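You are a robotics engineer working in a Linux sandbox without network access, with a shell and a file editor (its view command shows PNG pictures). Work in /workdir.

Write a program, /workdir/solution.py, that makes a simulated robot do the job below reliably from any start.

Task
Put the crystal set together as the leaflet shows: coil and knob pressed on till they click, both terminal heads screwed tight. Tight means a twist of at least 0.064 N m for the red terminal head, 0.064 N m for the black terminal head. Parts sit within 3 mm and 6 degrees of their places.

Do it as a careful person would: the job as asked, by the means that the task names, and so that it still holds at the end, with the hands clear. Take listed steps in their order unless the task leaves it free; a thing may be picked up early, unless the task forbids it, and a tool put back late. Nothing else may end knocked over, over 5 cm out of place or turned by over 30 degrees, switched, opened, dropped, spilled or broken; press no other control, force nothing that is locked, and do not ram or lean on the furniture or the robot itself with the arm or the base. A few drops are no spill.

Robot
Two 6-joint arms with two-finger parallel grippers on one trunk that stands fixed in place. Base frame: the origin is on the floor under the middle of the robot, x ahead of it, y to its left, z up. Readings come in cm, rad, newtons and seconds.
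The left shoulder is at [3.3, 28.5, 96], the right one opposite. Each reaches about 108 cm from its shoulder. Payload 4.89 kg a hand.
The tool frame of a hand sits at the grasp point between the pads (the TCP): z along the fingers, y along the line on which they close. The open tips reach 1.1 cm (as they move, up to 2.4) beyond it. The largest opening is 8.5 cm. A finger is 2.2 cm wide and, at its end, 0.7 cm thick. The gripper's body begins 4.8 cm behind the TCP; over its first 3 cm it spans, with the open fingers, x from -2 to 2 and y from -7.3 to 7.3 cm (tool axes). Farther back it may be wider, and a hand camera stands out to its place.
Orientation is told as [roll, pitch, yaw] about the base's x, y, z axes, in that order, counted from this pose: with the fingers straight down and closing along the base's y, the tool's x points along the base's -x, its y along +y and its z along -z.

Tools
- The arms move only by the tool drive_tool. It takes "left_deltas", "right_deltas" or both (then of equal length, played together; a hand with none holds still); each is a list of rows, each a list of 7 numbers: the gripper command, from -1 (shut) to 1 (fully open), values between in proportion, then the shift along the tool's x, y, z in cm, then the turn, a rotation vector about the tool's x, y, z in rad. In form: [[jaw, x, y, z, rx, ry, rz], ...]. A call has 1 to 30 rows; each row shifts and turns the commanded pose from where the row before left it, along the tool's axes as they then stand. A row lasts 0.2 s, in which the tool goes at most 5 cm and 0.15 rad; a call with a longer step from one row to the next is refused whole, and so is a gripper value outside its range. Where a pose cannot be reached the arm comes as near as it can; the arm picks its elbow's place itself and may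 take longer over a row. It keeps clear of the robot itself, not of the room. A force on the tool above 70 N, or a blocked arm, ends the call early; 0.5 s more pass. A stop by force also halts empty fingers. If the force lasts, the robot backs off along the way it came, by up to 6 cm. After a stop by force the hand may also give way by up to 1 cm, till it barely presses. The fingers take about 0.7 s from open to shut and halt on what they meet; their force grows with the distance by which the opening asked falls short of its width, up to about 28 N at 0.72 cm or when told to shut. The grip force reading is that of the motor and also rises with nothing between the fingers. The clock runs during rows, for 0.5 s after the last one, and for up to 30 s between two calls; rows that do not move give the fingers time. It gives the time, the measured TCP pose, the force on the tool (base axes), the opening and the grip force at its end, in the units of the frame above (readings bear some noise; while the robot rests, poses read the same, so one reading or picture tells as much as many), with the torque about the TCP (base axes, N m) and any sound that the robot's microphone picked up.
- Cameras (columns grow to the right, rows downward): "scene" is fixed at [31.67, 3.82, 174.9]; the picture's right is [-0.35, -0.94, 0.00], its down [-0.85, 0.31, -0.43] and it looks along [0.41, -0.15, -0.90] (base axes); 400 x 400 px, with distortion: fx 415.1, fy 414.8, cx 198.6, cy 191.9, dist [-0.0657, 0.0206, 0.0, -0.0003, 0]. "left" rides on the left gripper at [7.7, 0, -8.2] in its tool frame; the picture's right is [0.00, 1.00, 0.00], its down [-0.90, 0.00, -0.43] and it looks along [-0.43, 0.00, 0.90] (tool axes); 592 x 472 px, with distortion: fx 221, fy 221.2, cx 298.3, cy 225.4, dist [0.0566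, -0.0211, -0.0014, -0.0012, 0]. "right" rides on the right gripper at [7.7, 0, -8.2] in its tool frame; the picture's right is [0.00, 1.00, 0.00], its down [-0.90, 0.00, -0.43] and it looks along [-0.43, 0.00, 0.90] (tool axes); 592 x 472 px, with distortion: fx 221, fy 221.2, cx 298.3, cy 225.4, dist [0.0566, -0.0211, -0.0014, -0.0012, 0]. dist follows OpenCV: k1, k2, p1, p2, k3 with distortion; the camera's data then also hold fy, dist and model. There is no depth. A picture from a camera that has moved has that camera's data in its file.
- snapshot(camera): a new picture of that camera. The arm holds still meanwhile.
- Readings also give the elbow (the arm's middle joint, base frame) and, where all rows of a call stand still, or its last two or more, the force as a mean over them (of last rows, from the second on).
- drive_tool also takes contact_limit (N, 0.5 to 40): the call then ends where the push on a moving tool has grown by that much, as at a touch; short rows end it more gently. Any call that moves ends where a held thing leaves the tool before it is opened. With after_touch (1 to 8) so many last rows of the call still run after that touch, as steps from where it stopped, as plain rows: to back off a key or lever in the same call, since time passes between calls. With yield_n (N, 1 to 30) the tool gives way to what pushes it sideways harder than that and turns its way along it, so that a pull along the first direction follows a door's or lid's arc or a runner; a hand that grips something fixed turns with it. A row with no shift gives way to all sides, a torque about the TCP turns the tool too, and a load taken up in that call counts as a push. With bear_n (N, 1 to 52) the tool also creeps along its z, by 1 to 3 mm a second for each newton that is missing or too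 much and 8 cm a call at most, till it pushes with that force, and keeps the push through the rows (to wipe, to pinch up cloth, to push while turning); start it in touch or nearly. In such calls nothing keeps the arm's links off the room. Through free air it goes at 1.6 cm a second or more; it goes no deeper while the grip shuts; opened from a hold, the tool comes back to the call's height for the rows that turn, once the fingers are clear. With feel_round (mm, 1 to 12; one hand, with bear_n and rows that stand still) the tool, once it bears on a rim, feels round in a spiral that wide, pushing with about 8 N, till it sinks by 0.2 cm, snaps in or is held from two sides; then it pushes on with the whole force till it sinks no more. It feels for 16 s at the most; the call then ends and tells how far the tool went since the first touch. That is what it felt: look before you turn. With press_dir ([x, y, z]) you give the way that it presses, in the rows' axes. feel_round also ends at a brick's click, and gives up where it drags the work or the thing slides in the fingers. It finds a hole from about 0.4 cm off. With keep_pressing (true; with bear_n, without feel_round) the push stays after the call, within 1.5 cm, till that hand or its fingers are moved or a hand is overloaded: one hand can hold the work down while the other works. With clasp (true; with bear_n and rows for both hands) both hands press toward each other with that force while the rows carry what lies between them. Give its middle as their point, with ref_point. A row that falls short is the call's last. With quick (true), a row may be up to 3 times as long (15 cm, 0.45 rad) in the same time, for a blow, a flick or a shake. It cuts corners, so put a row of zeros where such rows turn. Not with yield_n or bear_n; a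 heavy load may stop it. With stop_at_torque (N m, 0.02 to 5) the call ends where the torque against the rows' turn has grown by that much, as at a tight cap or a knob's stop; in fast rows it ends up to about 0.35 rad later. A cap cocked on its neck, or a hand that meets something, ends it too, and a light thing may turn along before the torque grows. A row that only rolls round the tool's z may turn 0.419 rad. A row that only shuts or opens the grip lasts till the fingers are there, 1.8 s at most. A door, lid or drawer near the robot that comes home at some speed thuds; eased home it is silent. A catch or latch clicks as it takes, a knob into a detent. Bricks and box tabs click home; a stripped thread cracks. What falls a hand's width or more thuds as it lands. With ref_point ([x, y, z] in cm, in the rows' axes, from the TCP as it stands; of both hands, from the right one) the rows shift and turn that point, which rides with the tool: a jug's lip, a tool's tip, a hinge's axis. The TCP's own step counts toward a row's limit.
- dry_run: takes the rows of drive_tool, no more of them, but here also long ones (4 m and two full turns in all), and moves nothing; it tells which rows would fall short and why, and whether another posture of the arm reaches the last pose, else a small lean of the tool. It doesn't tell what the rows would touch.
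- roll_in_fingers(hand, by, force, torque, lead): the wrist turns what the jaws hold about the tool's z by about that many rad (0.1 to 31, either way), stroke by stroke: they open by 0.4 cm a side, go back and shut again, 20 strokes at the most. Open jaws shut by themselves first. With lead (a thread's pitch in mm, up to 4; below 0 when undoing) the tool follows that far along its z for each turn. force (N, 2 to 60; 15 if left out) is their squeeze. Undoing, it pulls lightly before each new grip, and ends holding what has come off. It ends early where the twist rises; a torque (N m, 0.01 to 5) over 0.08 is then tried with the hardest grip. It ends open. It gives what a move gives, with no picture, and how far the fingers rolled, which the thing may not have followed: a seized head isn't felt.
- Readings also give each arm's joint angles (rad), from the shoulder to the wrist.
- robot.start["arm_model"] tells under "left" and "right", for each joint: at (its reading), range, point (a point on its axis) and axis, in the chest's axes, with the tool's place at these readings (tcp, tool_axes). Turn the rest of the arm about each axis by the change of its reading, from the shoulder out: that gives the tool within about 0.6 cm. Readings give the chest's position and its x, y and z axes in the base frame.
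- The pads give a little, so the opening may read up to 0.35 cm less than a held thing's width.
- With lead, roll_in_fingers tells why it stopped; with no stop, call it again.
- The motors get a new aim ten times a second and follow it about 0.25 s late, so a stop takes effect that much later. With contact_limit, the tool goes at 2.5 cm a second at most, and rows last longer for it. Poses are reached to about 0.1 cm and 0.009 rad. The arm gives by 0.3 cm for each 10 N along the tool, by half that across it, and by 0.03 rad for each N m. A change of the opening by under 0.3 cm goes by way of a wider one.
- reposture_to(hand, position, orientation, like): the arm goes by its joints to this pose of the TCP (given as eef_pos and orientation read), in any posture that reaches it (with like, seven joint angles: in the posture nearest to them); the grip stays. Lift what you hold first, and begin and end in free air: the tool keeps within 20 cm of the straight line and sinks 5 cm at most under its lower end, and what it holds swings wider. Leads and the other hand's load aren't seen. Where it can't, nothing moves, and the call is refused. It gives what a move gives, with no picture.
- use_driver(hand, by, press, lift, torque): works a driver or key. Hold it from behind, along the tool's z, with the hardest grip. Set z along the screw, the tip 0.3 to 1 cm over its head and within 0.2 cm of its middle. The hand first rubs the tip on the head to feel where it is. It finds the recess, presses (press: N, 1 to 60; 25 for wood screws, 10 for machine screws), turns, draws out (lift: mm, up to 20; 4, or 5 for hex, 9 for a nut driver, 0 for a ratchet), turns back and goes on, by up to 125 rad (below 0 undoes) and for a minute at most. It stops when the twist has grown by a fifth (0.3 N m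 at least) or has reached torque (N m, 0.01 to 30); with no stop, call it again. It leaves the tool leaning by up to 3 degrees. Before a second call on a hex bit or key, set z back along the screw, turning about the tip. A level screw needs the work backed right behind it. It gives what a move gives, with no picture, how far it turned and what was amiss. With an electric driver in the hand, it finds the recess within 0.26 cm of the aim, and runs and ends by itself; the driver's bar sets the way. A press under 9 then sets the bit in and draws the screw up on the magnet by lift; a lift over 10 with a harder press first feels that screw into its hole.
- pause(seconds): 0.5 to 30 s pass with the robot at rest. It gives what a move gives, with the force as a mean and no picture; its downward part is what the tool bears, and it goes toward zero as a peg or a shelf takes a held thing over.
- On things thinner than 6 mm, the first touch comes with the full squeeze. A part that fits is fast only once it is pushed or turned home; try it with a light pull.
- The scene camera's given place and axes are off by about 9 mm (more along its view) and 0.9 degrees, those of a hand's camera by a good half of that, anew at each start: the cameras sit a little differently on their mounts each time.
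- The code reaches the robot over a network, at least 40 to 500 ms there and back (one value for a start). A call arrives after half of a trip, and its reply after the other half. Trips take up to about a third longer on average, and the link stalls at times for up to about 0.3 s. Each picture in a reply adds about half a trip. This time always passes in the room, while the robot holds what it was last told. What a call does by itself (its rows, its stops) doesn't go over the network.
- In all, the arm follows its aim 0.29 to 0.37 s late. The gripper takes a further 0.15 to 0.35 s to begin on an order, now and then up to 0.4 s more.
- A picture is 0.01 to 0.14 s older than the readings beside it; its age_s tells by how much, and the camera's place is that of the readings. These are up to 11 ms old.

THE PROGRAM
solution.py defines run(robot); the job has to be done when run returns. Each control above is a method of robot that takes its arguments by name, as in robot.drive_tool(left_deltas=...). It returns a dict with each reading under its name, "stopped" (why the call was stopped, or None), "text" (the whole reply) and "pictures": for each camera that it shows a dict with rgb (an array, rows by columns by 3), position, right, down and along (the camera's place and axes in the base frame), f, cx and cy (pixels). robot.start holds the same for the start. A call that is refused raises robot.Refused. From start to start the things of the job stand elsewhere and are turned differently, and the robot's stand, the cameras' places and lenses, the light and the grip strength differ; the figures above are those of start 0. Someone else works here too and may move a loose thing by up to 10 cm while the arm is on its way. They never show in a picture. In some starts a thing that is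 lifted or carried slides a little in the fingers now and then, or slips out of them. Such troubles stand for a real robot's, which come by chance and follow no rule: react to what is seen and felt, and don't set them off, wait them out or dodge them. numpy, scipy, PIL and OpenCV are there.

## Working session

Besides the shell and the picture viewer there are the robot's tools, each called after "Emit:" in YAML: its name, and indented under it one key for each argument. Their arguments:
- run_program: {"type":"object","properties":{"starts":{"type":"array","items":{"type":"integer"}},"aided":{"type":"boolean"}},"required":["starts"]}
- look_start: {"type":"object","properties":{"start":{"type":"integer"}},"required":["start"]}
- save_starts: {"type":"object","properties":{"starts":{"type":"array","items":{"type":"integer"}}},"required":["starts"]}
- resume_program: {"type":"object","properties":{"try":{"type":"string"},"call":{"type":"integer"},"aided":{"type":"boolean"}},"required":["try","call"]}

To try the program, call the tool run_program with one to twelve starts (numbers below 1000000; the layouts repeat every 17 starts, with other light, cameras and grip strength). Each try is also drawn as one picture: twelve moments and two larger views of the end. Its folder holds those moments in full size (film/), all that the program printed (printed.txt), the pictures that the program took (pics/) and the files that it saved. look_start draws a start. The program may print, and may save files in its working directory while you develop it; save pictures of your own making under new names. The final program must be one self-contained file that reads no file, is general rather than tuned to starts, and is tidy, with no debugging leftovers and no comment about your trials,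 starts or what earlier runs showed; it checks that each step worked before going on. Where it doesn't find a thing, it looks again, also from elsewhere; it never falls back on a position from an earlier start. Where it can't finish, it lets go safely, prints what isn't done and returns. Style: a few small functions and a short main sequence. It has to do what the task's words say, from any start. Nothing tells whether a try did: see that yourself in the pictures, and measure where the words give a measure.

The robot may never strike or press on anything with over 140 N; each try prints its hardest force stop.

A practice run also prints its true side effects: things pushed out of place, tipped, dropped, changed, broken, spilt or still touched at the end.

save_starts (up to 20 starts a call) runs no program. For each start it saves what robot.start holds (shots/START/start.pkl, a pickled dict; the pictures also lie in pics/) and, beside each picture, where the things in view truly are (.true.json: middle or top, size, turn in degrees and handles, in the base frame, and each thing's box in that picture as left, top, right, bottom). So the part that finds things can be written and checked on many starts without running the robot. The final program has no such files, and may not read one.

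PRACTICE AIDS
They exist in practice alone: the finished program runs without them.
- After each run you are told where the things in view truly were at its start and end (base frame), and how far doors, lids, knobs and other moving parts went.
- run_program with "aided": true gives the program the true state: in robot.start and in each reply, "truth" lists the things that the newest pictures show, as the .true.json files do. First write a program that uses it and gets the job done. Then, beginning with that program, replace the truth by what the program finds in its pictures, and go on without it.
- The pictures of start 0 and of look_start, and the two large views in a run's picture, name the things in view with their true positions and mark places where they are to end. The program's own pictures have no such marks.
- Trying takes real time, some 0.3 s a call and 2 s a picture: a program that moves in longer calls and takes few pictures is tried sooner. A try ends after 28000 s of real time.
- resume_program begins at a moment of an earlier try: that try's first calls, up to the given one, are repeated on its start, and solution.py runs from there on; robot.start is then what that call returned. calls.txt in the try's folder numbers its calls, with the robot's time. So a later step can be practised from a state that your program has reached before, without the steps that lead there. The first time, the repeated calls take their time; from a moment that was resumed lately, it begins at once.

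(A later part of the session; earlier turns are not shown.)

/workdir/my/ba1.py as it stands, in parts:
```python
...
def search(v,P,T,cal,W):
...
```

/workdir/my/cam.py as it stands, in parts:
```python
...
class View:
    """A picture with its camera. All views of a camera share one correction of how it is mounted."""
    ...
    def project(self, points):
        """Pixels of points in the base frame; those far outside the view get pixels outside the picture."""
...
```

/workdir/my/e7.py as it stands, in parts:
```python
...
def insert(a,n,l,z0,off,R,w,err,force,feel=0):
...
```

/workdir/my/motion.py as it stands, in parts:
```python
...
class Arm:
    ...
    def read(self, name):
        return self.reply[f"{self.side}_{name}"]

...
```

Emit:
run_program:
  starts: [36,37,38,39,40,41,42,43,44,45,46,49]
  aided: true

```text
start 36: the program ran to its end; ended at 100 s after 57 calls; force stops 0; side effects: none; picture: runs/013_start36/film.png
truly, at the start (base frame, cm): crystal set middle [68.5, -5.5, 78.3], turned -139.0 degrees; crystal cup middle [54.6, 14.1, 76.3], turned 32.0 degrees; glass tube middle [75.6, 16.3, 77.1], turned 26.0 degrees; whisker cap middle [63.6, 16.2, 78.0], turned -45.0 degrees; green ring coil middle [89.1, -7.7, 79.8], turned -45.0 degrees; cream skirted knob middle [80.6, -17.7, 76.1], turned 11.0 degrees; red terminal head middle [61.1, 20.7, 75.9], turned -95.0 degrees; black terminal head middle [93.4, -5.0, 75.9], turned 59.0 degrees; blue t-shirt middle [44.9, 36.1, 78.8]; wash basket middle [43.8, 33.9, 76.5], turned -135.0 degrees; yellow duster middle [66.5, 51.4, 75.8]; teal job board middle [73.2, 1.1, 75.8], turned -45.0 degrees; crystal set leaflet middle [98.3, 27.8, 87.3], turned -45.0 degrees
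truly, at the end (base frame, cm): crystal set middle [68.5, -5.5, 78.3], turned -139.0 degrees; crystal cup middle [54.6, 14.1, 76.3], turned 32.0 degrees; glass tube middle [75.6, 16.3, 77.1], turned 26.0 degrees; whisker cap middle [63.6, 16.2, 78.0], turned -45.0 degrees; green ring coil middle [89.1, -7.7, 79.8], turned -45.0 degrees; cream skirted knob middle [80.6, -17.7, 76.1], turned 11.0 degrees; red terminal head middle [61.1, 20.7, 75.9], turned -95.0 degrees; black terminal head middle [93.4, -5.0, 75.9], turned 59.0 degrees; blue t-shirt middle [44.9, 36.1, 78.8]; wash basket middle [43.8, 33.9, 76.5], turned -135.0 degrees
99.6

start 37: the program ran to its end; ended at 112 s after 57 calls; force stops 0; side effects: none; picture: runs/013_start37/film.png
truly, at the start (base frame, cm): crystal set middle [77.7, 9.3, 78.3], turned -102.0 degrees; crystal cup middle [61.9, -4.0, 75.2], turned -72.0 degrees; glass tube middle [54.2, 12.2, 77.1], turned 5.0 degrees; whisker cap middle [64.7, 23.7, 78.0], turned -45.0 degrees; green ring coil middle [90.2, -0.4, 79.8], turned -45.0 degrees; cream skirted knob middle [68.7, -7.8, 76.1], turned 180.0 degrees; red terminal head middle [76.3, -12.1, 75.9], turned 44.0 degrees; black terminal head middle [48.8, 19.2, 75.9], turned 176.0 degrees; blue t-shirt middle [44.9, 43.2, 78.8]; wash basket middle [43.8, 41.0, 76.5], turned -135.0 degrees
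truly, at the end (base frame, cm): crystal set middle [77.7, 9.3, 78.3], turned -102.0 degrees; crystal cup middle [61.9, -4.0, 75.2], turned -72.0 degrees; glass tube middle [54.2, 12.2, 77.1], turned 5.0 degrees; whisker cap middle [64.7, 23.7, 78.0], turned -45.0 degrees; green ring coil middle [90.2, -0.4, 79.8], turned -45.0 degrees; cream skirted knob middle [68.7, -7.8, 76.1], turned 180.0 degrees; red terminal head middle [76.3, -12.1, 75.9], turned 44.0 degrees; black terminal head middle [48.8, 19.2, 75.9], turned 176.0 degrees; blue t-shirt middle [44.9, 43.2, 78.8]; wash basket middle [43.8, 41.0, 76.5], turned -135.0 degrees
112.3

start 38: the program ran to its end; ended at 105 s after 57 calls; force stops 0; side effects: none; picture: runs/013_start38/film.png
truly, at the start (base frame, cm): crystal set middle [82.6, 0.1, 78.3], turned 117.0 degrees; crystal cup middle [53.5, 7.9, 76.3], turned -95.0 degrees; glass tube middle [58.0, -9.8, 77.1], turned -94.0 degrees; whisker cap middle [64.7, 9.5, 78.0], turned -45.0 degrees; green ring coil middle [90.2, -14.5, 79.8], turned -45.0 degrees; cream skirted knob middle [75.6, -24.1, 76.1], turned 127.0 degrees; red terminal head middle [66.6, -25.3, 74.8], turned -26.0 degrees; black terminal head middle [55.9, 14.9, 75.9], turned 106.0 degrees; blue t-shirt middle [44.9, 29.0, 78.8]; wash basket middle [43.8, 26.9, 76.5], turned -135.0 degrees
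truly, at the end (base frame, cm): crystal set middle [82.6, 0.1, 78.3], turned 117.0 degrees; crystal cup middle [53.5, 7.9, 76.3], turned -95.0 degrees; glass tube middle [58.0, -9.8, 77.1], turned -94.0 degrees; whisker cap middle [64.7, 9.5, 78.0], turned -45.0 degrees; green ring coil middle [90.2, -14.5, 79.8], turned -45.0 degrees; cream skirted knob middle [75.6, -24.1, 76.1], turned 127.0 degrees; red terminal head middle [66.6, -25.3, 74.8], turned -26.0 degrees; black terminal head middle [55.9, 14.9, 75.9], turned 106.0 degrees; blue t-shirt middle [44.9, 29.0, 78.8]
105.2

start 39: the program ran to its end; ended at 107 s after 57 calls; force stops 0; side effects: none; picture: runs/013_start39/film.png
truly, at the start (base frame, cm): crystal set middle [90.8, 10.5, 78.3], turned 115.0 degrees; crystal cup middle [75.9, -8.1, 76.3], turned 129.0 degrees; glass tube middle [69.7, 10.2, 77.1], turned -35.0 degrees; whisker cap middle [75.2, 20.2, 78.0], turned -45.0 degrees; green ring coil middle [100.7, -3.8, 79.8], turned -45.0 degrees; cream skirted knob middle [77.4, 2.7, 76.1], turned 17.0 degrees; red terminal head middle [81.7, -9.9, 75.9], turned -60.0 degrees; black terminal head middle [81.7, -18.1, 74.9], turned 139.0 degrees; blue t-shirt middle [55.5, 39.6, 78.8]; wash basket middle [54.4, 37.5, 76.5], turned -135.0 degrees; yellow duster middle [77.1, 55.0, 75.8]
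truly, at the end (base frame, cm): crystal set middle [90.8, 10.5, 78.3], turned 115.0 degrees; crystal cup middle [75.9, -8.1, 76.3], turned 129.0 degrees; glass tube middle [69.7, 10.2, 77.1], turned -35.0 degrees; whisker cap middle [75.2, 20.2, 78.0], turned -45.0 degrees; green ring coil middle [100.7, -3.8, 79.8], turned -45.0 degrees; cream skirted knob middle [77.4, 2.7, 76.1], turned 17.0 degrees; red terminal head middle [81.7, -9.9, 75.9], turned -60.0 degrees; black terminal head middle [81.7, -18.1, 74.9], turned 139.0 degrees; blue t-shirt middle [55.5, 39.6, 78.8]; wash basket middle [54.4, 37.5, 76.5], turned -135.0 degrees
107.0

start 40: the program ran to its end; ended at 103 s after 57 calls; force stops 0; side effects: none; picture: runs/013_start40/film.png
truly, at the start (base frame, cm): crystal set middle [81.0, 13.7, 78.3], turned 145.0 degrees; crystal cup middle [67.9, -9.9, 75.2], turned 153.0 degrees; glass tube middle [76.4, 1.3, 77.1], turned -46.0 degrees; whisker cap middle [68.2, 20.2, 78.0], turned -45.0 degrees; green ring coil middle [93.7, -3.9, 79.8], turned -45.0 degrees; cream skirted knob middle [78.0, -18.2, 76.1], turned 150.0 degrees; red terminal head middle [68.4, -0.1, 75.9], turned -51.0 degrees; black terminal head middle [58.9, -4.0, 74.8], turned 64.0 degrees; blue t-shirt middle [48.4, 39.6, 78.8]; wash basket middle [47.4, 37.5, 76.5], turned -135.0 degrees; yellow duster middle [70.0, 55.0, 75.8]; crystal set leaflet middle [96.6, 28.6, 87.3], turned -50.0 degrees; teal job board middle [77.8, 4.9, 75.8], turned -45.0 degrees
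truly, at the end (base frame, cm): crystal set middle [81.0, 13.7, 78.3], turned 145.0 degrees; crystal cup middle [67.9, -9.9, 75.2], turned 153.0 degrees; glass tube middle [76.4, 1.3, 77.1], turned -46.0 degrees; whisker cap middle [68.2, 20.2, 78.0], turned -45.0 degrees; green ring coil middle [93.7, -3.9, 79.8], turned -45.0 degrees; cream skirted knob middle [78.0, -18.2, 76.1], turned 150.0 degrees; red terminal head middle [68.4, -0.1, 75.9], turned -51.0 degrees; black terminal head middle [58.9, -4.0, 74.8], turned 64.0 degrees; blue t-shirt middle [48.4, 39.6, 78.8]; wash basket middle [47.4, 37.5, 76.5], turned -135.0 degrees
103.0

start 41: the program ran to its end; ended at 103 s after 57 calls; force stops 0; side effects: none; picture: runs/013_start41/film.png
truly, at the start (base frame, cm): crystal set middle [89.0, 8.9, 78.3], turned 25.0 degrees; crystal cup middle [80.7, -1.5, 76.3], turned -128.0 degrees; glass tube middle [58.8, 13.8, 77.1], turned -31.0 degrees; whisker cap middle [75.3, 20.2, 78.0], turned -45.0 degrees; green ring coil middle [100.8, -3.9, 79.8], turned -45.0 degrees; cream skirted knob middle [65.7, 1.2, 76.1], turned -77.0 degrees; red terminal head middle [92.2, -17.7, 75.9], turned -133.0 degrees; black terminal head middle [84.5, 24.4, 75.9], turned -168.0 degrees; blue t-shirt middle [55.5, 39.6, 78.8]; wash basket middle [54.4, 37.5, 76.5], turned -135.0 degrees; yellow duster middle [77.1, 55.0, 75.8]
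truly, at the end (base frame, cm): crystal set middle [89.0, 8.9, 78.3], turned 25.0 degrees; crystal cup middle [80.7, -1.5, 76.3], turned -128.0 degrees; glass tube middle [58.8, 13.8, 77.1], turned -31.0 degrees; whisker cap middle [75.3, 20.2, 78.0], turned -45.0 degrees; green ring coil middle [100.8, -3.9, 79.8], turned -45.0 degrees; cream skirted knob middle [65.7, 1.2, 76.1], turned -77.0 degrees; red terminal head middle [92.2, -17.7, 75.9], turned -133.0 degrees; black terminal head middle [84.5, 24.4, 75.9], turned -168.0 degrees; blue t-shirt middle [55.5, 39.6, 78.8]; wash basket middle [54.4, 37.5, 76.5], turned -135.0 degrees
102.9

start 42: the program ran to its end; ended at 105 s after 57 calls; force stops 0; side effects: none; picture: runs/013_start42/film.png
truly, at the start (base frame, cm): crystal set middle [79.1, 0.4, 78.3], turned -46.0 degrees; crystal cup middle [69.5, -2.8, 76.3], turned -178.0 degrees; glass tube middle [56.0, 6.0, 77.1], turned 21.0 degrees; whisker cap middle [68.3, 14.4, 78.0], turned -46.0 degrees; green ring coil middle [93.4, -10.1, 79.8], turned -46.0 degrees; cream skirted knob middle [85.8, -18.4, 76.1], turned -91.0 degrees; red terminal head middle [63.5, 15.4, 75.9], turned -113.0 degrees; black terminal head middle [59.0, -11.0, 74.8], turned 80.0 degrees; blue t-shirt middle [48.4, 32.6, 78.8]; wash basket middle [47.4, 30.4, 76.5], turned -135.0 degrees; teal job board middle [77.6, -1.0, 75.8], turned -46.0 degrees; yellow duster middle [70.0, 47.9, 75.8]; crystal set leaflet middle [99.4, 26.1, 87.3], turned -43.0 degrees
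truly, at the end (base frame, cm): crystal set middle [79.1, 0.4, 78.3], turned -46.0 degrees; crystal cup middle [69.5, -2.8, 76.3], turned -178.0 degrees; glass tube middle [56.0, 6.0, 77.1], turned 21.0 degrees; whisker cap middle [68.3, 14.4, 78.0], turned -46.0 degrees; green ring coil middle [93.4, -10.1, 79.8], turned -46.0 degrees; cream skirted knob middle [85.8, -18.4, 76.1], turned -91.0 degrees; red terminal head middle [63.5, 15.4, 75.9], turned -113.0 degrees; black terminal head middle [59.0, -11.0, 74.8], turned 80.0 degrees; blue t-shirt middle [48.4, 32.6, 78.8]; wash basket middle [47.4, 30.4, 76.5], turned -135.0 degrees
104.9

start 43: the program ran to its end; ended at 115 s after 57 calls; force stops 0; side effects: none; picture: runs/013_start43/film.png
truly, at the start (base frame, cm): crystal set middle [80.6, 0.0, 78.3], turned 64.0 degrees; crystal cup middle [59.1, -9.8, 75.3], turned -151.0 degrees; glass tube middle [67.8, -13.9, 77.1], turned -100.0 degrees; whisker cap middle [66.9, 12.7, 78.0], turned -47.0 degrees; green ring coil middle [91.8, -12.0, 79.8], turned -47.0 degrees; cream skirted knob middle [73.9, -22.2, 76.1], turned -111.0 degrees; red terminal head middle [51.5, 0.4, 75.9], turned -66.0 degrees; black terminal head middle [95.3, -5.5, 75.9], turned 82.0 degrees; blue t-shirt middle [48.4, 32.6, 78.8]; wash basket middle [47.4, 30.4, 76.5], turned -135.0 degrees
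truly, at the end (base frame, cm): crystal set middle [80.6, 0.0, 78.3], turned 64.0 degrees; crystal cup middle [59.1, -9.8, 75.3], turned -151.0 degrees; glass tube middle [67.8, -13.9, 77.1], turned -100.0 degrees; whisker cap middle [66.9, 12.7, 78.0], turned -47.0 degrees; green ring coil middle [91.8, -12.0, 79.8], turned -47.0 degrees; cream skirted knob middle [73.9, -22.2, 76.1], turned -111.0 degrees; red terminal head middle [51.5, 0.4, 75.9], turned -66.0 degrees; black terminal head middle [95.3, -5.5, 75.9], turned 82.0 degrees; blue t-shirt middle [48.4, 32.6, 78.8]; wash basket middle [47.4, 30.4, 76.5], turned -135.0 degrees
115.1

start 44: the program ran to its end; ended at 105 s after 57 calls; force stops 0; side effects: none; picture: runs/013_start44/film.png
truly, at the start (base frame, cm): crystal set middle [56.7, -42.8, 78.3], turned 99.0 degrees; crystal cup middle [40.9, -42.6, 76.3], turned 11.0 degrees; glass tube middle [34.5, -50.6, 77.1], turned 114.0 degrees; whisker cap middle [52.5, -27.9, 78.0], turned -90.0 degrees; green ring coil middle [53.7, -62.9, 79.8], turned -90.0 degrees; cream skirted knob middle [30.6, -42.3, 75.7], turned 76.0 degrees; red terminal head middle [58.8, -23.1, 75.9], turned 179.0 degrees; black terminal head middle [33.1, -63.3, 75.9], turned 77.0 degrees; blue t-shirt middle [52.2, -1.2, 78.8]; wash basket middle [50.0, -2.0, 76.5], turned -180.0 degrees; teal job board middle [48.6, -45.4, 75.8], turned -90.0 degrees; yellow duster middle [78.4, -5.6, 75.8]
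truly, at the end (base frame, cm): crystal set middle [56.7, -42.8, 78.3], turned 99.0 degrees; crystal cup middle [40.9, -42.6, 76.3], turned 11.0 degrees; glass tube middle [34.5, -50.6, 77.1], turned 114.0 degrees; whisker cap middle [52.5, -27.9, 78.0], turned -90.0 degrees; green ring coil middle [53.7, -62.9, 79.8], turned -90.0 degrees; cream skirted knob middle [30.6, -42.3, 75.7], turned 76.0 degrees; red terminal head middle [58.8, -23.1, 75.9], turned 179.0 degrees; black terminal head middle [33.1, -63.3, 75.9], turned 77.0 degrees; teal job board middle [48.6, -45.4, 75.8], turned -90.0 degrees
104.9

start 45: the program ran to its end; ended at 106 s after 57 calls; force stops 0; side effects: none; picture: runs/013_start45/film.png
truly, at the start (base frame, cm): crystal set middle [80.0, 0.5, 78.3], turned -143.0 degrees; crystal cup middle [59.4, -19.2, 75.2], turned 71.0 degrees; glass tube middle [73.2, -20.7, 77.1], turned 42.0 degrees; whisker cap middle [68.6, 7.9, 78.0], turned -45.0 degrees; green ring coil middle [94.0, -16.2, 79.8], turned -45.0 degrees; cream skirted knob middle [99.0, -12.6, 76.1], turned -99.0 degrees; red terminal head middle [62.3, -4.5, 75.9], turned 115.0 degrees; black terminal head middle [70.0, -10.1, 75.9], turned -18.0 degrees; blue t-shirt middle [48.4, 25.5, 78.8]; wash basket middle [47.4, 23.3, 76.5], turned -135.0 degrees; yellow duster middle [70.0, 40.8, 75.8]; teal job board middle [78.1, -7.3, 75.8], turned -45.0 degrees
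truly, at the end (base frame, cm): crystal set middle [80.0, 0.5, 78.3], turned -143.0 degrees; crystal cup middle [59.4, -19.2, 75.2], turned 71.0 degrees; glass tube middle [73.2, -20.7, 77.1], turned 42.0 degrees; whisker cap middle [68.6, 7.9, 78.0], turned -45.0 degrees; green ring coil middle [94.0, -16.2, 79.8], turned -45.0 degrees; cream skirted knob middle [99.0, -12.6, 76.1], turned -99.0 degrees; red terminal head middle [62.3, -4.5, 75.9], turned 115.0 degrees; black terminal head middle [70.0, -10.1, 75.9], turned -18.0 degrees; blue t-shirt middle [48.4, 25.5, 78.8]
105.7

start 46: the program ran to its end; ended at 126 s after 57 calls; force stops 0; side effects: none; picture: runs/013_start46/film.png
truly, at the start (base frame, cm): crystal set middle [75.7, 2.8, 78.3], turned -45.0 degrees; crystal cup middle [52.0, -1.6, 75.2], turned 9.0 degrees; glass tube middle [69.0, 20.8, 77.1], turned 66.0 degrees; whisker cap middle [64.7, 16.6, 78.0], turned -45.0 degrees; green ring coil middle [90.2, -7.4, 79.8], turned -45.0 degrees; cream skirted knob middle [72.1, -10.4, 76.1], turned -51.0 degrees; red terminal head middle [62.6, -15.1, 74.8], turned -47.0 degrees; black terminal head middle [77.0, 18.9, 75.9], turned -157.0 degrees; blue t-shirt middle [44.9, 36.1, 78.8]; wash basket middle [43.8, 33.9, 76.5], turned -135.0 degrees; yellow duster middle [66.5, 51.4, 75.8]
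truly, at the end (base frame, cm): crystal set middle [75.7, 2.8, 78.3], turned -45.0 degrees; crystal cup middle [52.0, -1.6, 75.2], turned 9.0 degrees; glass tube middle [69.0, 20.8, 77.1], turned 66.0 degrees; whisker cap middle [64.7, 16.6, 78.0], turned -45.0 degrees; green ring coil middle [90.2, -7.4, 79.8], turned -45.0 degrees; cream skirted knob middle [72.1, -10.4, 76.1], turned -51.0 degrees; red terminal head middle [62.6, -15.1, 74.8], turned -47.0 degrees; black terminal head middle [77.0, 18.9, 75.9], turned -157.0 degrees; blue t-shirt middle [44.9, 36.1, 78.8]; wash basket middle [43.8, 33.9, 76.5], turned -135.0 degrees
125.9

start 49: the program ran to its end; ended at 102 s after 57 calls; force stops 0; side effects: none; picture: runs/013_start49/film.png
truly, at the start (base frame, cm): crystal set middle [86.0, 13.4, 78.3], turned -131.0 degrees; crystal cup middle [77.1, -0.1, 76.3], turned 21.0 degrees; glass tube middle [66.6, 35.6, 77.1], turned -135.0 degrees; whisker cap middle [68.2, 27.2, 78.0], turned -45.0 degrees; green ring coil middle [93.7, 3.2, 79.8], turned -45.0 degrees; cream skirted knob middle [72.1, -7.5, 75.7], turned -71.0 degrees; red terminal head middle [88.2, 1.1, 75.9], turned -167.0 degrees; black terminal head middle [64.8, 14.9, 75.9], turned -27.0 degrees; blue t-shirt middle [48.4, 46.7, 78.8]; wash basket middle [47.4, 44.5, 76.5], turned -135.0 degrees
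truly, at the end (base frame, cm): crystal set middle [86.0, 13.4, 78.3], turned -131.0 degrees; crystal cup middle [77.1, -0.1, 76.3], turned 21.0 degrees; glass tube middle [66.6, 35.6, 77.1], turned -135.0 degrees; whisker cap middle [68.2, 27.2, 78.0], turned -45.0 degrees; green ring coil middle [93.7, 3.2, 79.8], turned -45.0 degrees; cream skirted knob middle [72.1, -7.5, 75.7], turned -71.0 degrees; red terminal head middle [88.2, 1.1, 75.9], turned -167.0 degrees; black terminal head middle [64.8, 14.9, 75.9], turned -27.0 degrees; blue t-shirt middle [48.4, 46.7, 78.8]; wash basket middle [47.4, 44.5, 76.5], turned -135.0 degrees
102.2
```

Emit:
run_program:
  starts: [47,48,50]
  aided: true

```text
start 47: the program ran to its end; ended at 119 s after 57 calls; force stops 0; side effects: none; picture: runs/014_start47/film.png
truly, at the start (base frame, cm): crystal set middle [78.6, 16.1, 78.3], turned 84.0 degrees; crystal cup middle [65.2, -1.6, 76.3], turned 29.0 degrees; glass tube middle [61.2, 9.2, 77.1], turned 102.0 degrees; whisker cap middle [64.7, 23.7, 78.0], turned -45.0 degrees; green ring coil middle [90.2, -0.4, 79.8], turned -45.0 degrees; cream skirted knob middle [77.1, -11.4, 76.1], turned 135.0 degrees; red terminal head middle [84.8, -0.1, 75.9], turned -114.0 degrees; black terminal head middle [58.2, -1.1, 74.8], turned -78.0 degrees; blue t-shirt middle [44.9, 43.2, 78.8]; wash basket middle [43.8, 41.0, 76.5], turned -135.0 degrees; yellow duster middle [66.5, 58.5, 75.8]; teal job board middle [74.2, 8.5, 75.8], turned -45.0 degrees; folded blue t-shirt middle [105.9, -23.4, 76.9], turned -44.0 degrees
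truly, at the end (base frame, cm): crystal set middle [78.6, 16.1, 78.3], turned 84.0 degrees; crystal cup middle [65.2, -1.6, 76.3], turned 29.0 degrees; glass tube middle [61.2, 9.2, 77.1], turned 102.0 degrees; whisker cap middle [64.7, 23.7, 78.0], turned -45.0 degrees; green ring coil middle [90.2, -0.4, 79.8], turned -45.0 degrees; cream skirted knob middle [77.1, -11.4, 76.1], turned 135.0 degrees; red terminal head middle [84.8, -0.1, 75.9], turned -114.0 degrees; black terminal head middle [58.2, -1.1, 74.8], turned -78.0 degrees; blue t-shirt middle [44.9, 43.2, 78.8]; wash basket middle [43.8, 41.0, 76.5], turned -135.0 degrees
118.4

start 48: the program ran to its end; ended at 112 s after 57 calls; force stops 0; side effects: none; picture: runs/014_start48/film.png
truly, at the start (base frame, cm): crystal set middle [90.3, 8.7, 78.3], turned 91.0 degrees; crystal cup middle [83.9, -17.8, 76.3], turned 128.0 degrees; glass tube middle [56.7, 13.1, 77.1], turned -101.0 degrees; whisker cap middle [74.2, 19.6, 78.0], turned -47.0 degrees; green ring coil middle [98.9, -5.1, 79.8], turned -47.0 degrees; cream skirted knob middle [92.4, -16.3, 76.1], turned -167.0 degrees; red terminal head middle [73.1, 25.1, 75.9], turned 24.0 degrees; black terminal head middle [61.9, 9.8, 75.9], turned 76.0 degrees; blue t-shirt middle [55.5, 39.6, 78.8]; wash basket middle [54.4, 37.5, 76.5], turned -135.0 degrees; teal job board middle [83.3, 4.2, 75.8], turned -47.0 degrees
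truly, at the end (base frame, cm): crystal set middle [90.3, 8.7, 78.3], turned 91.0 degrees; crystal cup middle [83.9, -17.8, 76.3], turned 128.0 degrees; glass tube middle [56.7, 13.1, 77.1], turned -101.0 degrees; whisker cap middle [74.2, 19.6, 78.0], turned -47.0 degrees; green ring coil middle [98.9, -5.1, 79.8], turned -47.0 degrees; cream skirted knob middle [92.4, -16.3, 76.1], turned -167.0 degrees; red terminal head middle [73.1, 25.1, 75.9], turned 24.0 degrees; black terminal head middle [61.9, 9.8, 75.9], turned 76.0 degrees; blue t-shirt middle [55.5, 39.6, 78.8]; wash basket middle [54.4, 37.5, 76.5], turned -135.0 degrees
111.7

start 50: the program ran to its end; ended at 134 s after 57 calls; force stops 0; side effects: none; picture: runs/014_start50/film.png
truly, at the start (base frame, cm): crystal set middle [74.6, -13.5, 78.3], turned -134.0 degrees; crystal cup middle [52.9, -3.8, 76.3], turned -174.0 degrees; glass tube middle [79.2, 10.6, 77.1], turned -155.0 degrees; whisker cap middle [68.5, 6.9, 78.0], turned -44.0 degrees; green ring coil middle [94.4, -16.6, 79.8], turned -44.0 degrees; cream skirted knob middle [87.9, -20.3, 76.1], turned -27.0 degrees; red terminal head middle [86.2, -32.2, 75.9], turned -162.0 degrees; black terminal head middle [94.8, -3.2, 75.9], turned 67.0 degrees; blue t-shirt middle [48.4, 25.5, 78.8]; wash basket middle [47.4, 23.3, 76.5], turned -135.0 degrees; yellow duster middle [70.0, 40.8, 75.8]
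truly, at the end (base frame, cm): crystal set middle [74.6, -13.5, 78.3], turned -134.0 degrees; crystal cup middle [52.9, -3.8, 76.3], turned -174.0 degrees; glass tube middle [79.2, 10.6, 77.1], turned -155.0 degrees; whisker cap middle [68.5, 6.9, 78.0], turned -44.0 degrees; green ring coil middle [94.4, -16.6, 79.8], turned -44.0 degrees; cream skirted knob middle [87.9, -20.3, 76.1], turned -27.0 degrees; red terminal head middle [86.2, -32.2, 75.9], turned -162.0 degrees; black terminal head middle [94.8, -3.2, 75.9], turned 67.0 degrees; blue t-shirt middle [48.4, 25.5, 78.8]
134.1
```

```bash
cd /workdir && cat > my/data.py <<'E'
import pickle,glob,re,sys,time
import numpy as np, cv2
def dirs():
    D={}
    for f in sorted(glob.glob('/workdir/runs/01[2-4]_start*/data.pkl')): D[int(re.search(r'start(\d+)',f).group(1))]=f
    return D
def load(i,View):
    d=pickle.load(open(dirs()[i],'rb')); mounts={c:np.zeros(6) for c in('left','right','scene')}
    for e in d['log']:
        p=dict(e['pic']); p['rgb']=cv2.imdecode(np.frombuffer(p.pop('png'),np.uint8),1)
        e['view']=View(p,mounts[e['cam']],None if e['cam']=='scene' else 8.5); e['rgb']=p['rgb']
    d['mounts']=mounts; d['truth']=d['log'][-1]['truth']
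    return d
def save(ims,cols,out='/workdir/my/v.png'):
    h,w=ims[0].shape[:2]; W=np.zeros((h*((len(ims)+cols-1)//cols),w*cols,3),np.uint8)
    for i,im in enumerate(ims): W[h*(i//cols):h*(i//cols+1),w*(i%cols):w*(i%cols+1)]=np.clip(im,0,255)
    cv2.imwrite(out,W[...,::-1])
E
cat > /tmp/t.py <<'E'
import sys; sys.path.insert(0,'my')
exec(open('my/motion.py').read()+open('my/cam.py').read())
from data import *
d=load(43,View)
save([e['rgb'][:400] for e in d['log'] if e['tag'] in('survey','base')],3)
E
python3 /tmp/t.py
```

```text
(no output)
```

View /workdir/my/v.png

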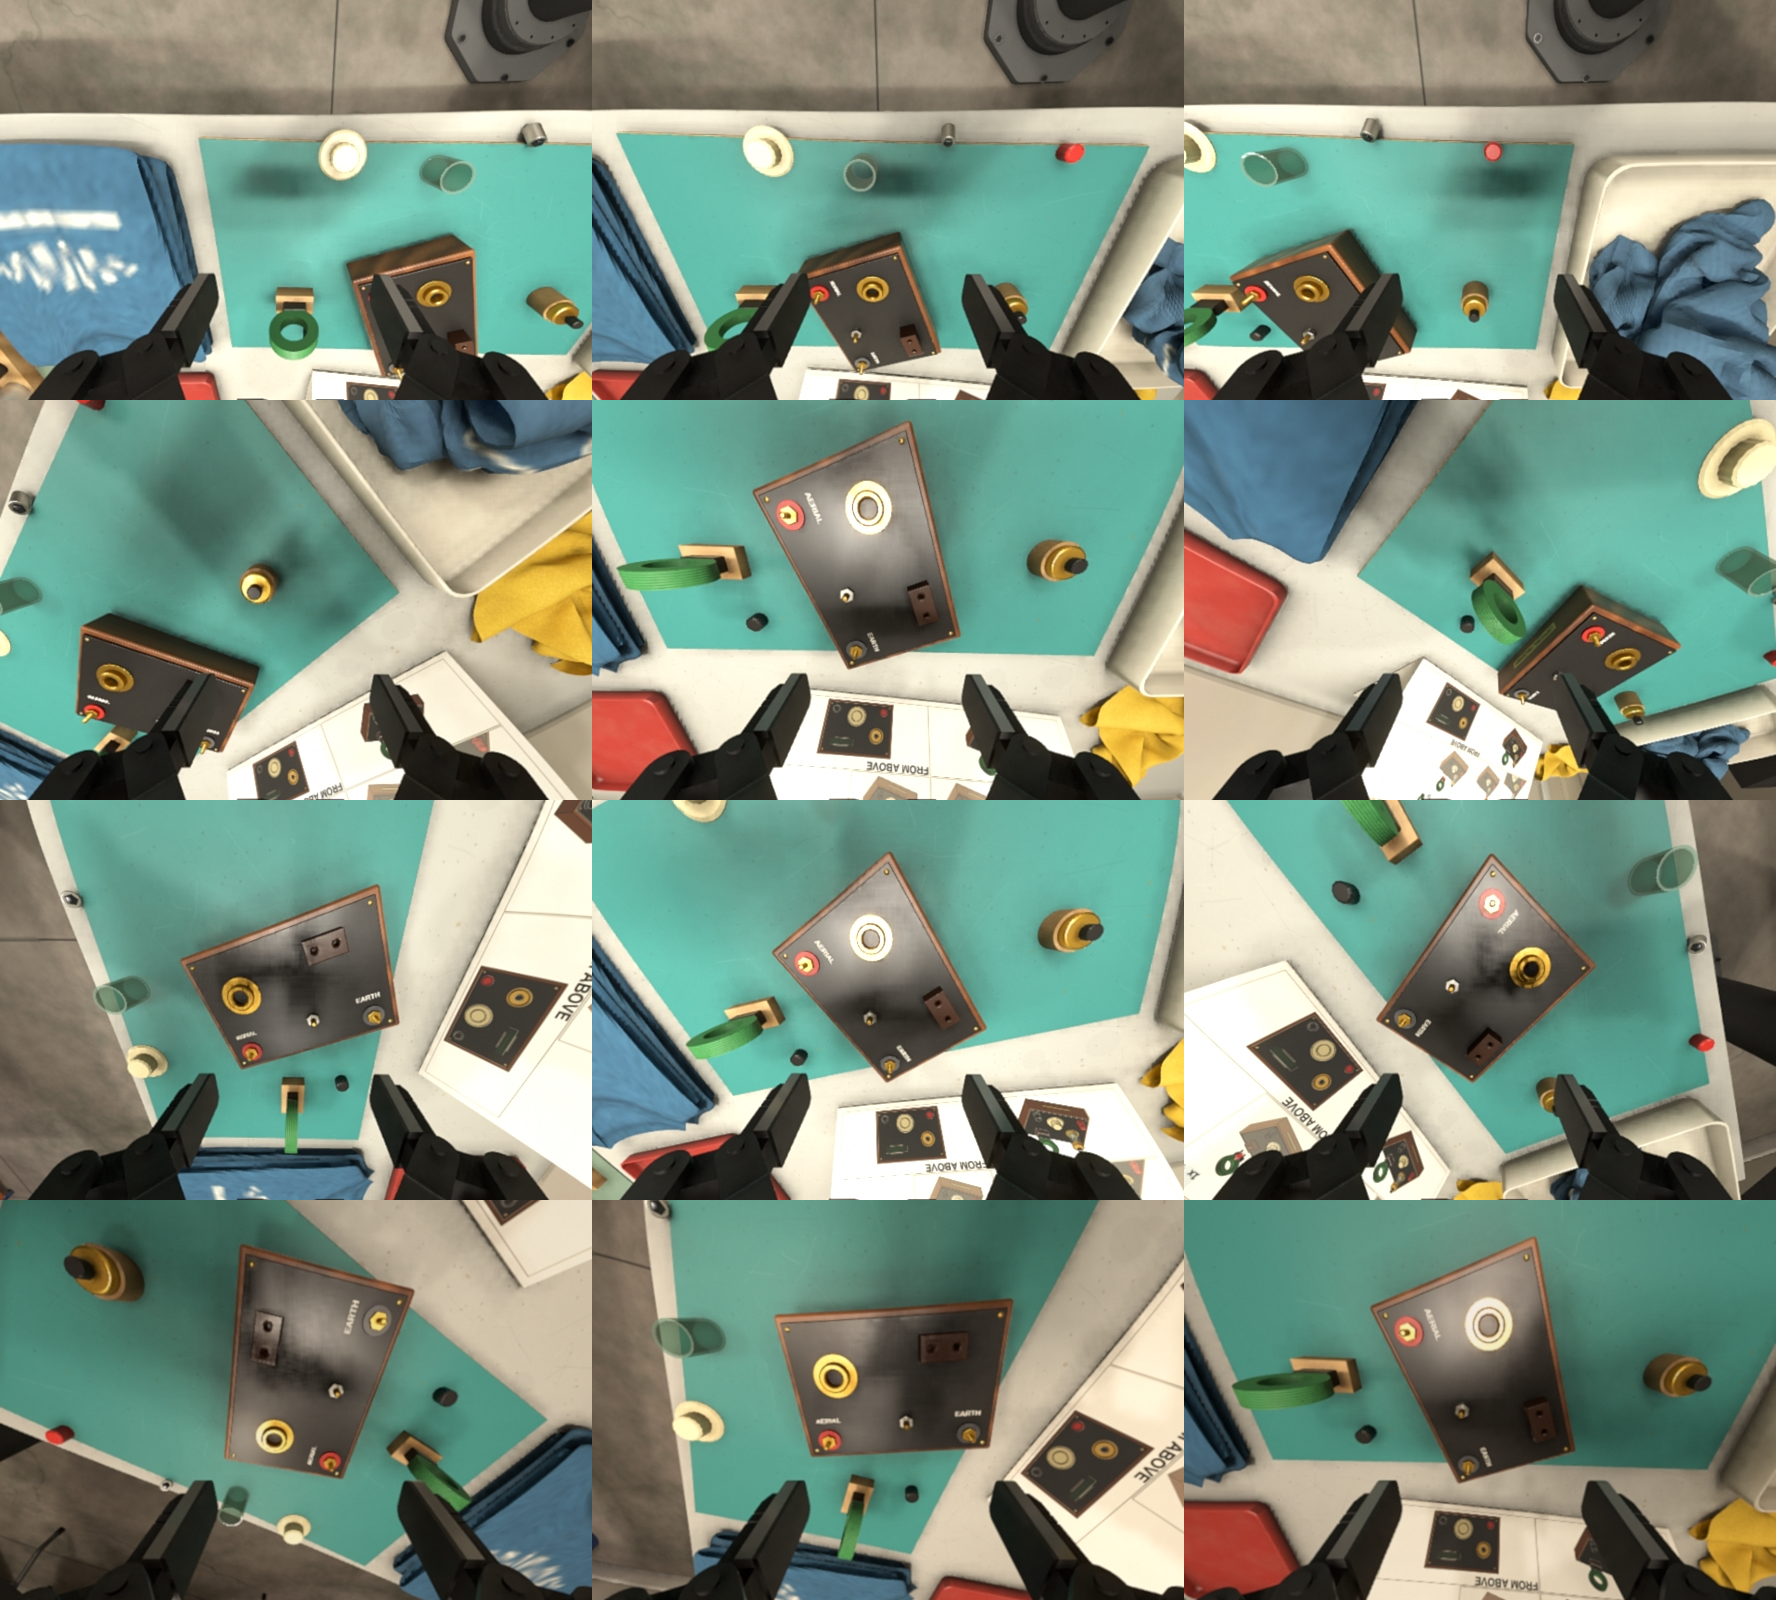

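```bash
cd /workdir && cat > /tmp/t.py <<'E'
import sys; sys.path.insert(0,'my')
exec(open('my/motion.py').read()+open('my/cam.py').read())
from data import *
ims=[]
for i in [34,35,39,43,44,46,49,41,38]:
    d=load(i,View)
    for n in ['red terminal head','black terminal head','cream skirted knob','crystal cup','glass tube','whisker cap']:
        for e in d['log']:
            if e['tag']==n:
                u=e['view'].project(np.array(e['truth'][n]['centre']))
                s=70 if 'head' not in n and 'cup' not in n else 48
                if 'knob' in n or 'cap' in n: s=90
                ims.append(cv2.resize(cv2.getRectSubPix(e['rgb'],(s,s),tuple(u)),(160,160),interpolation=cv2.INTER_CUBIC))
save(ims,12)
E
python3 /tmp/t.py
```

```text
(no output)
```

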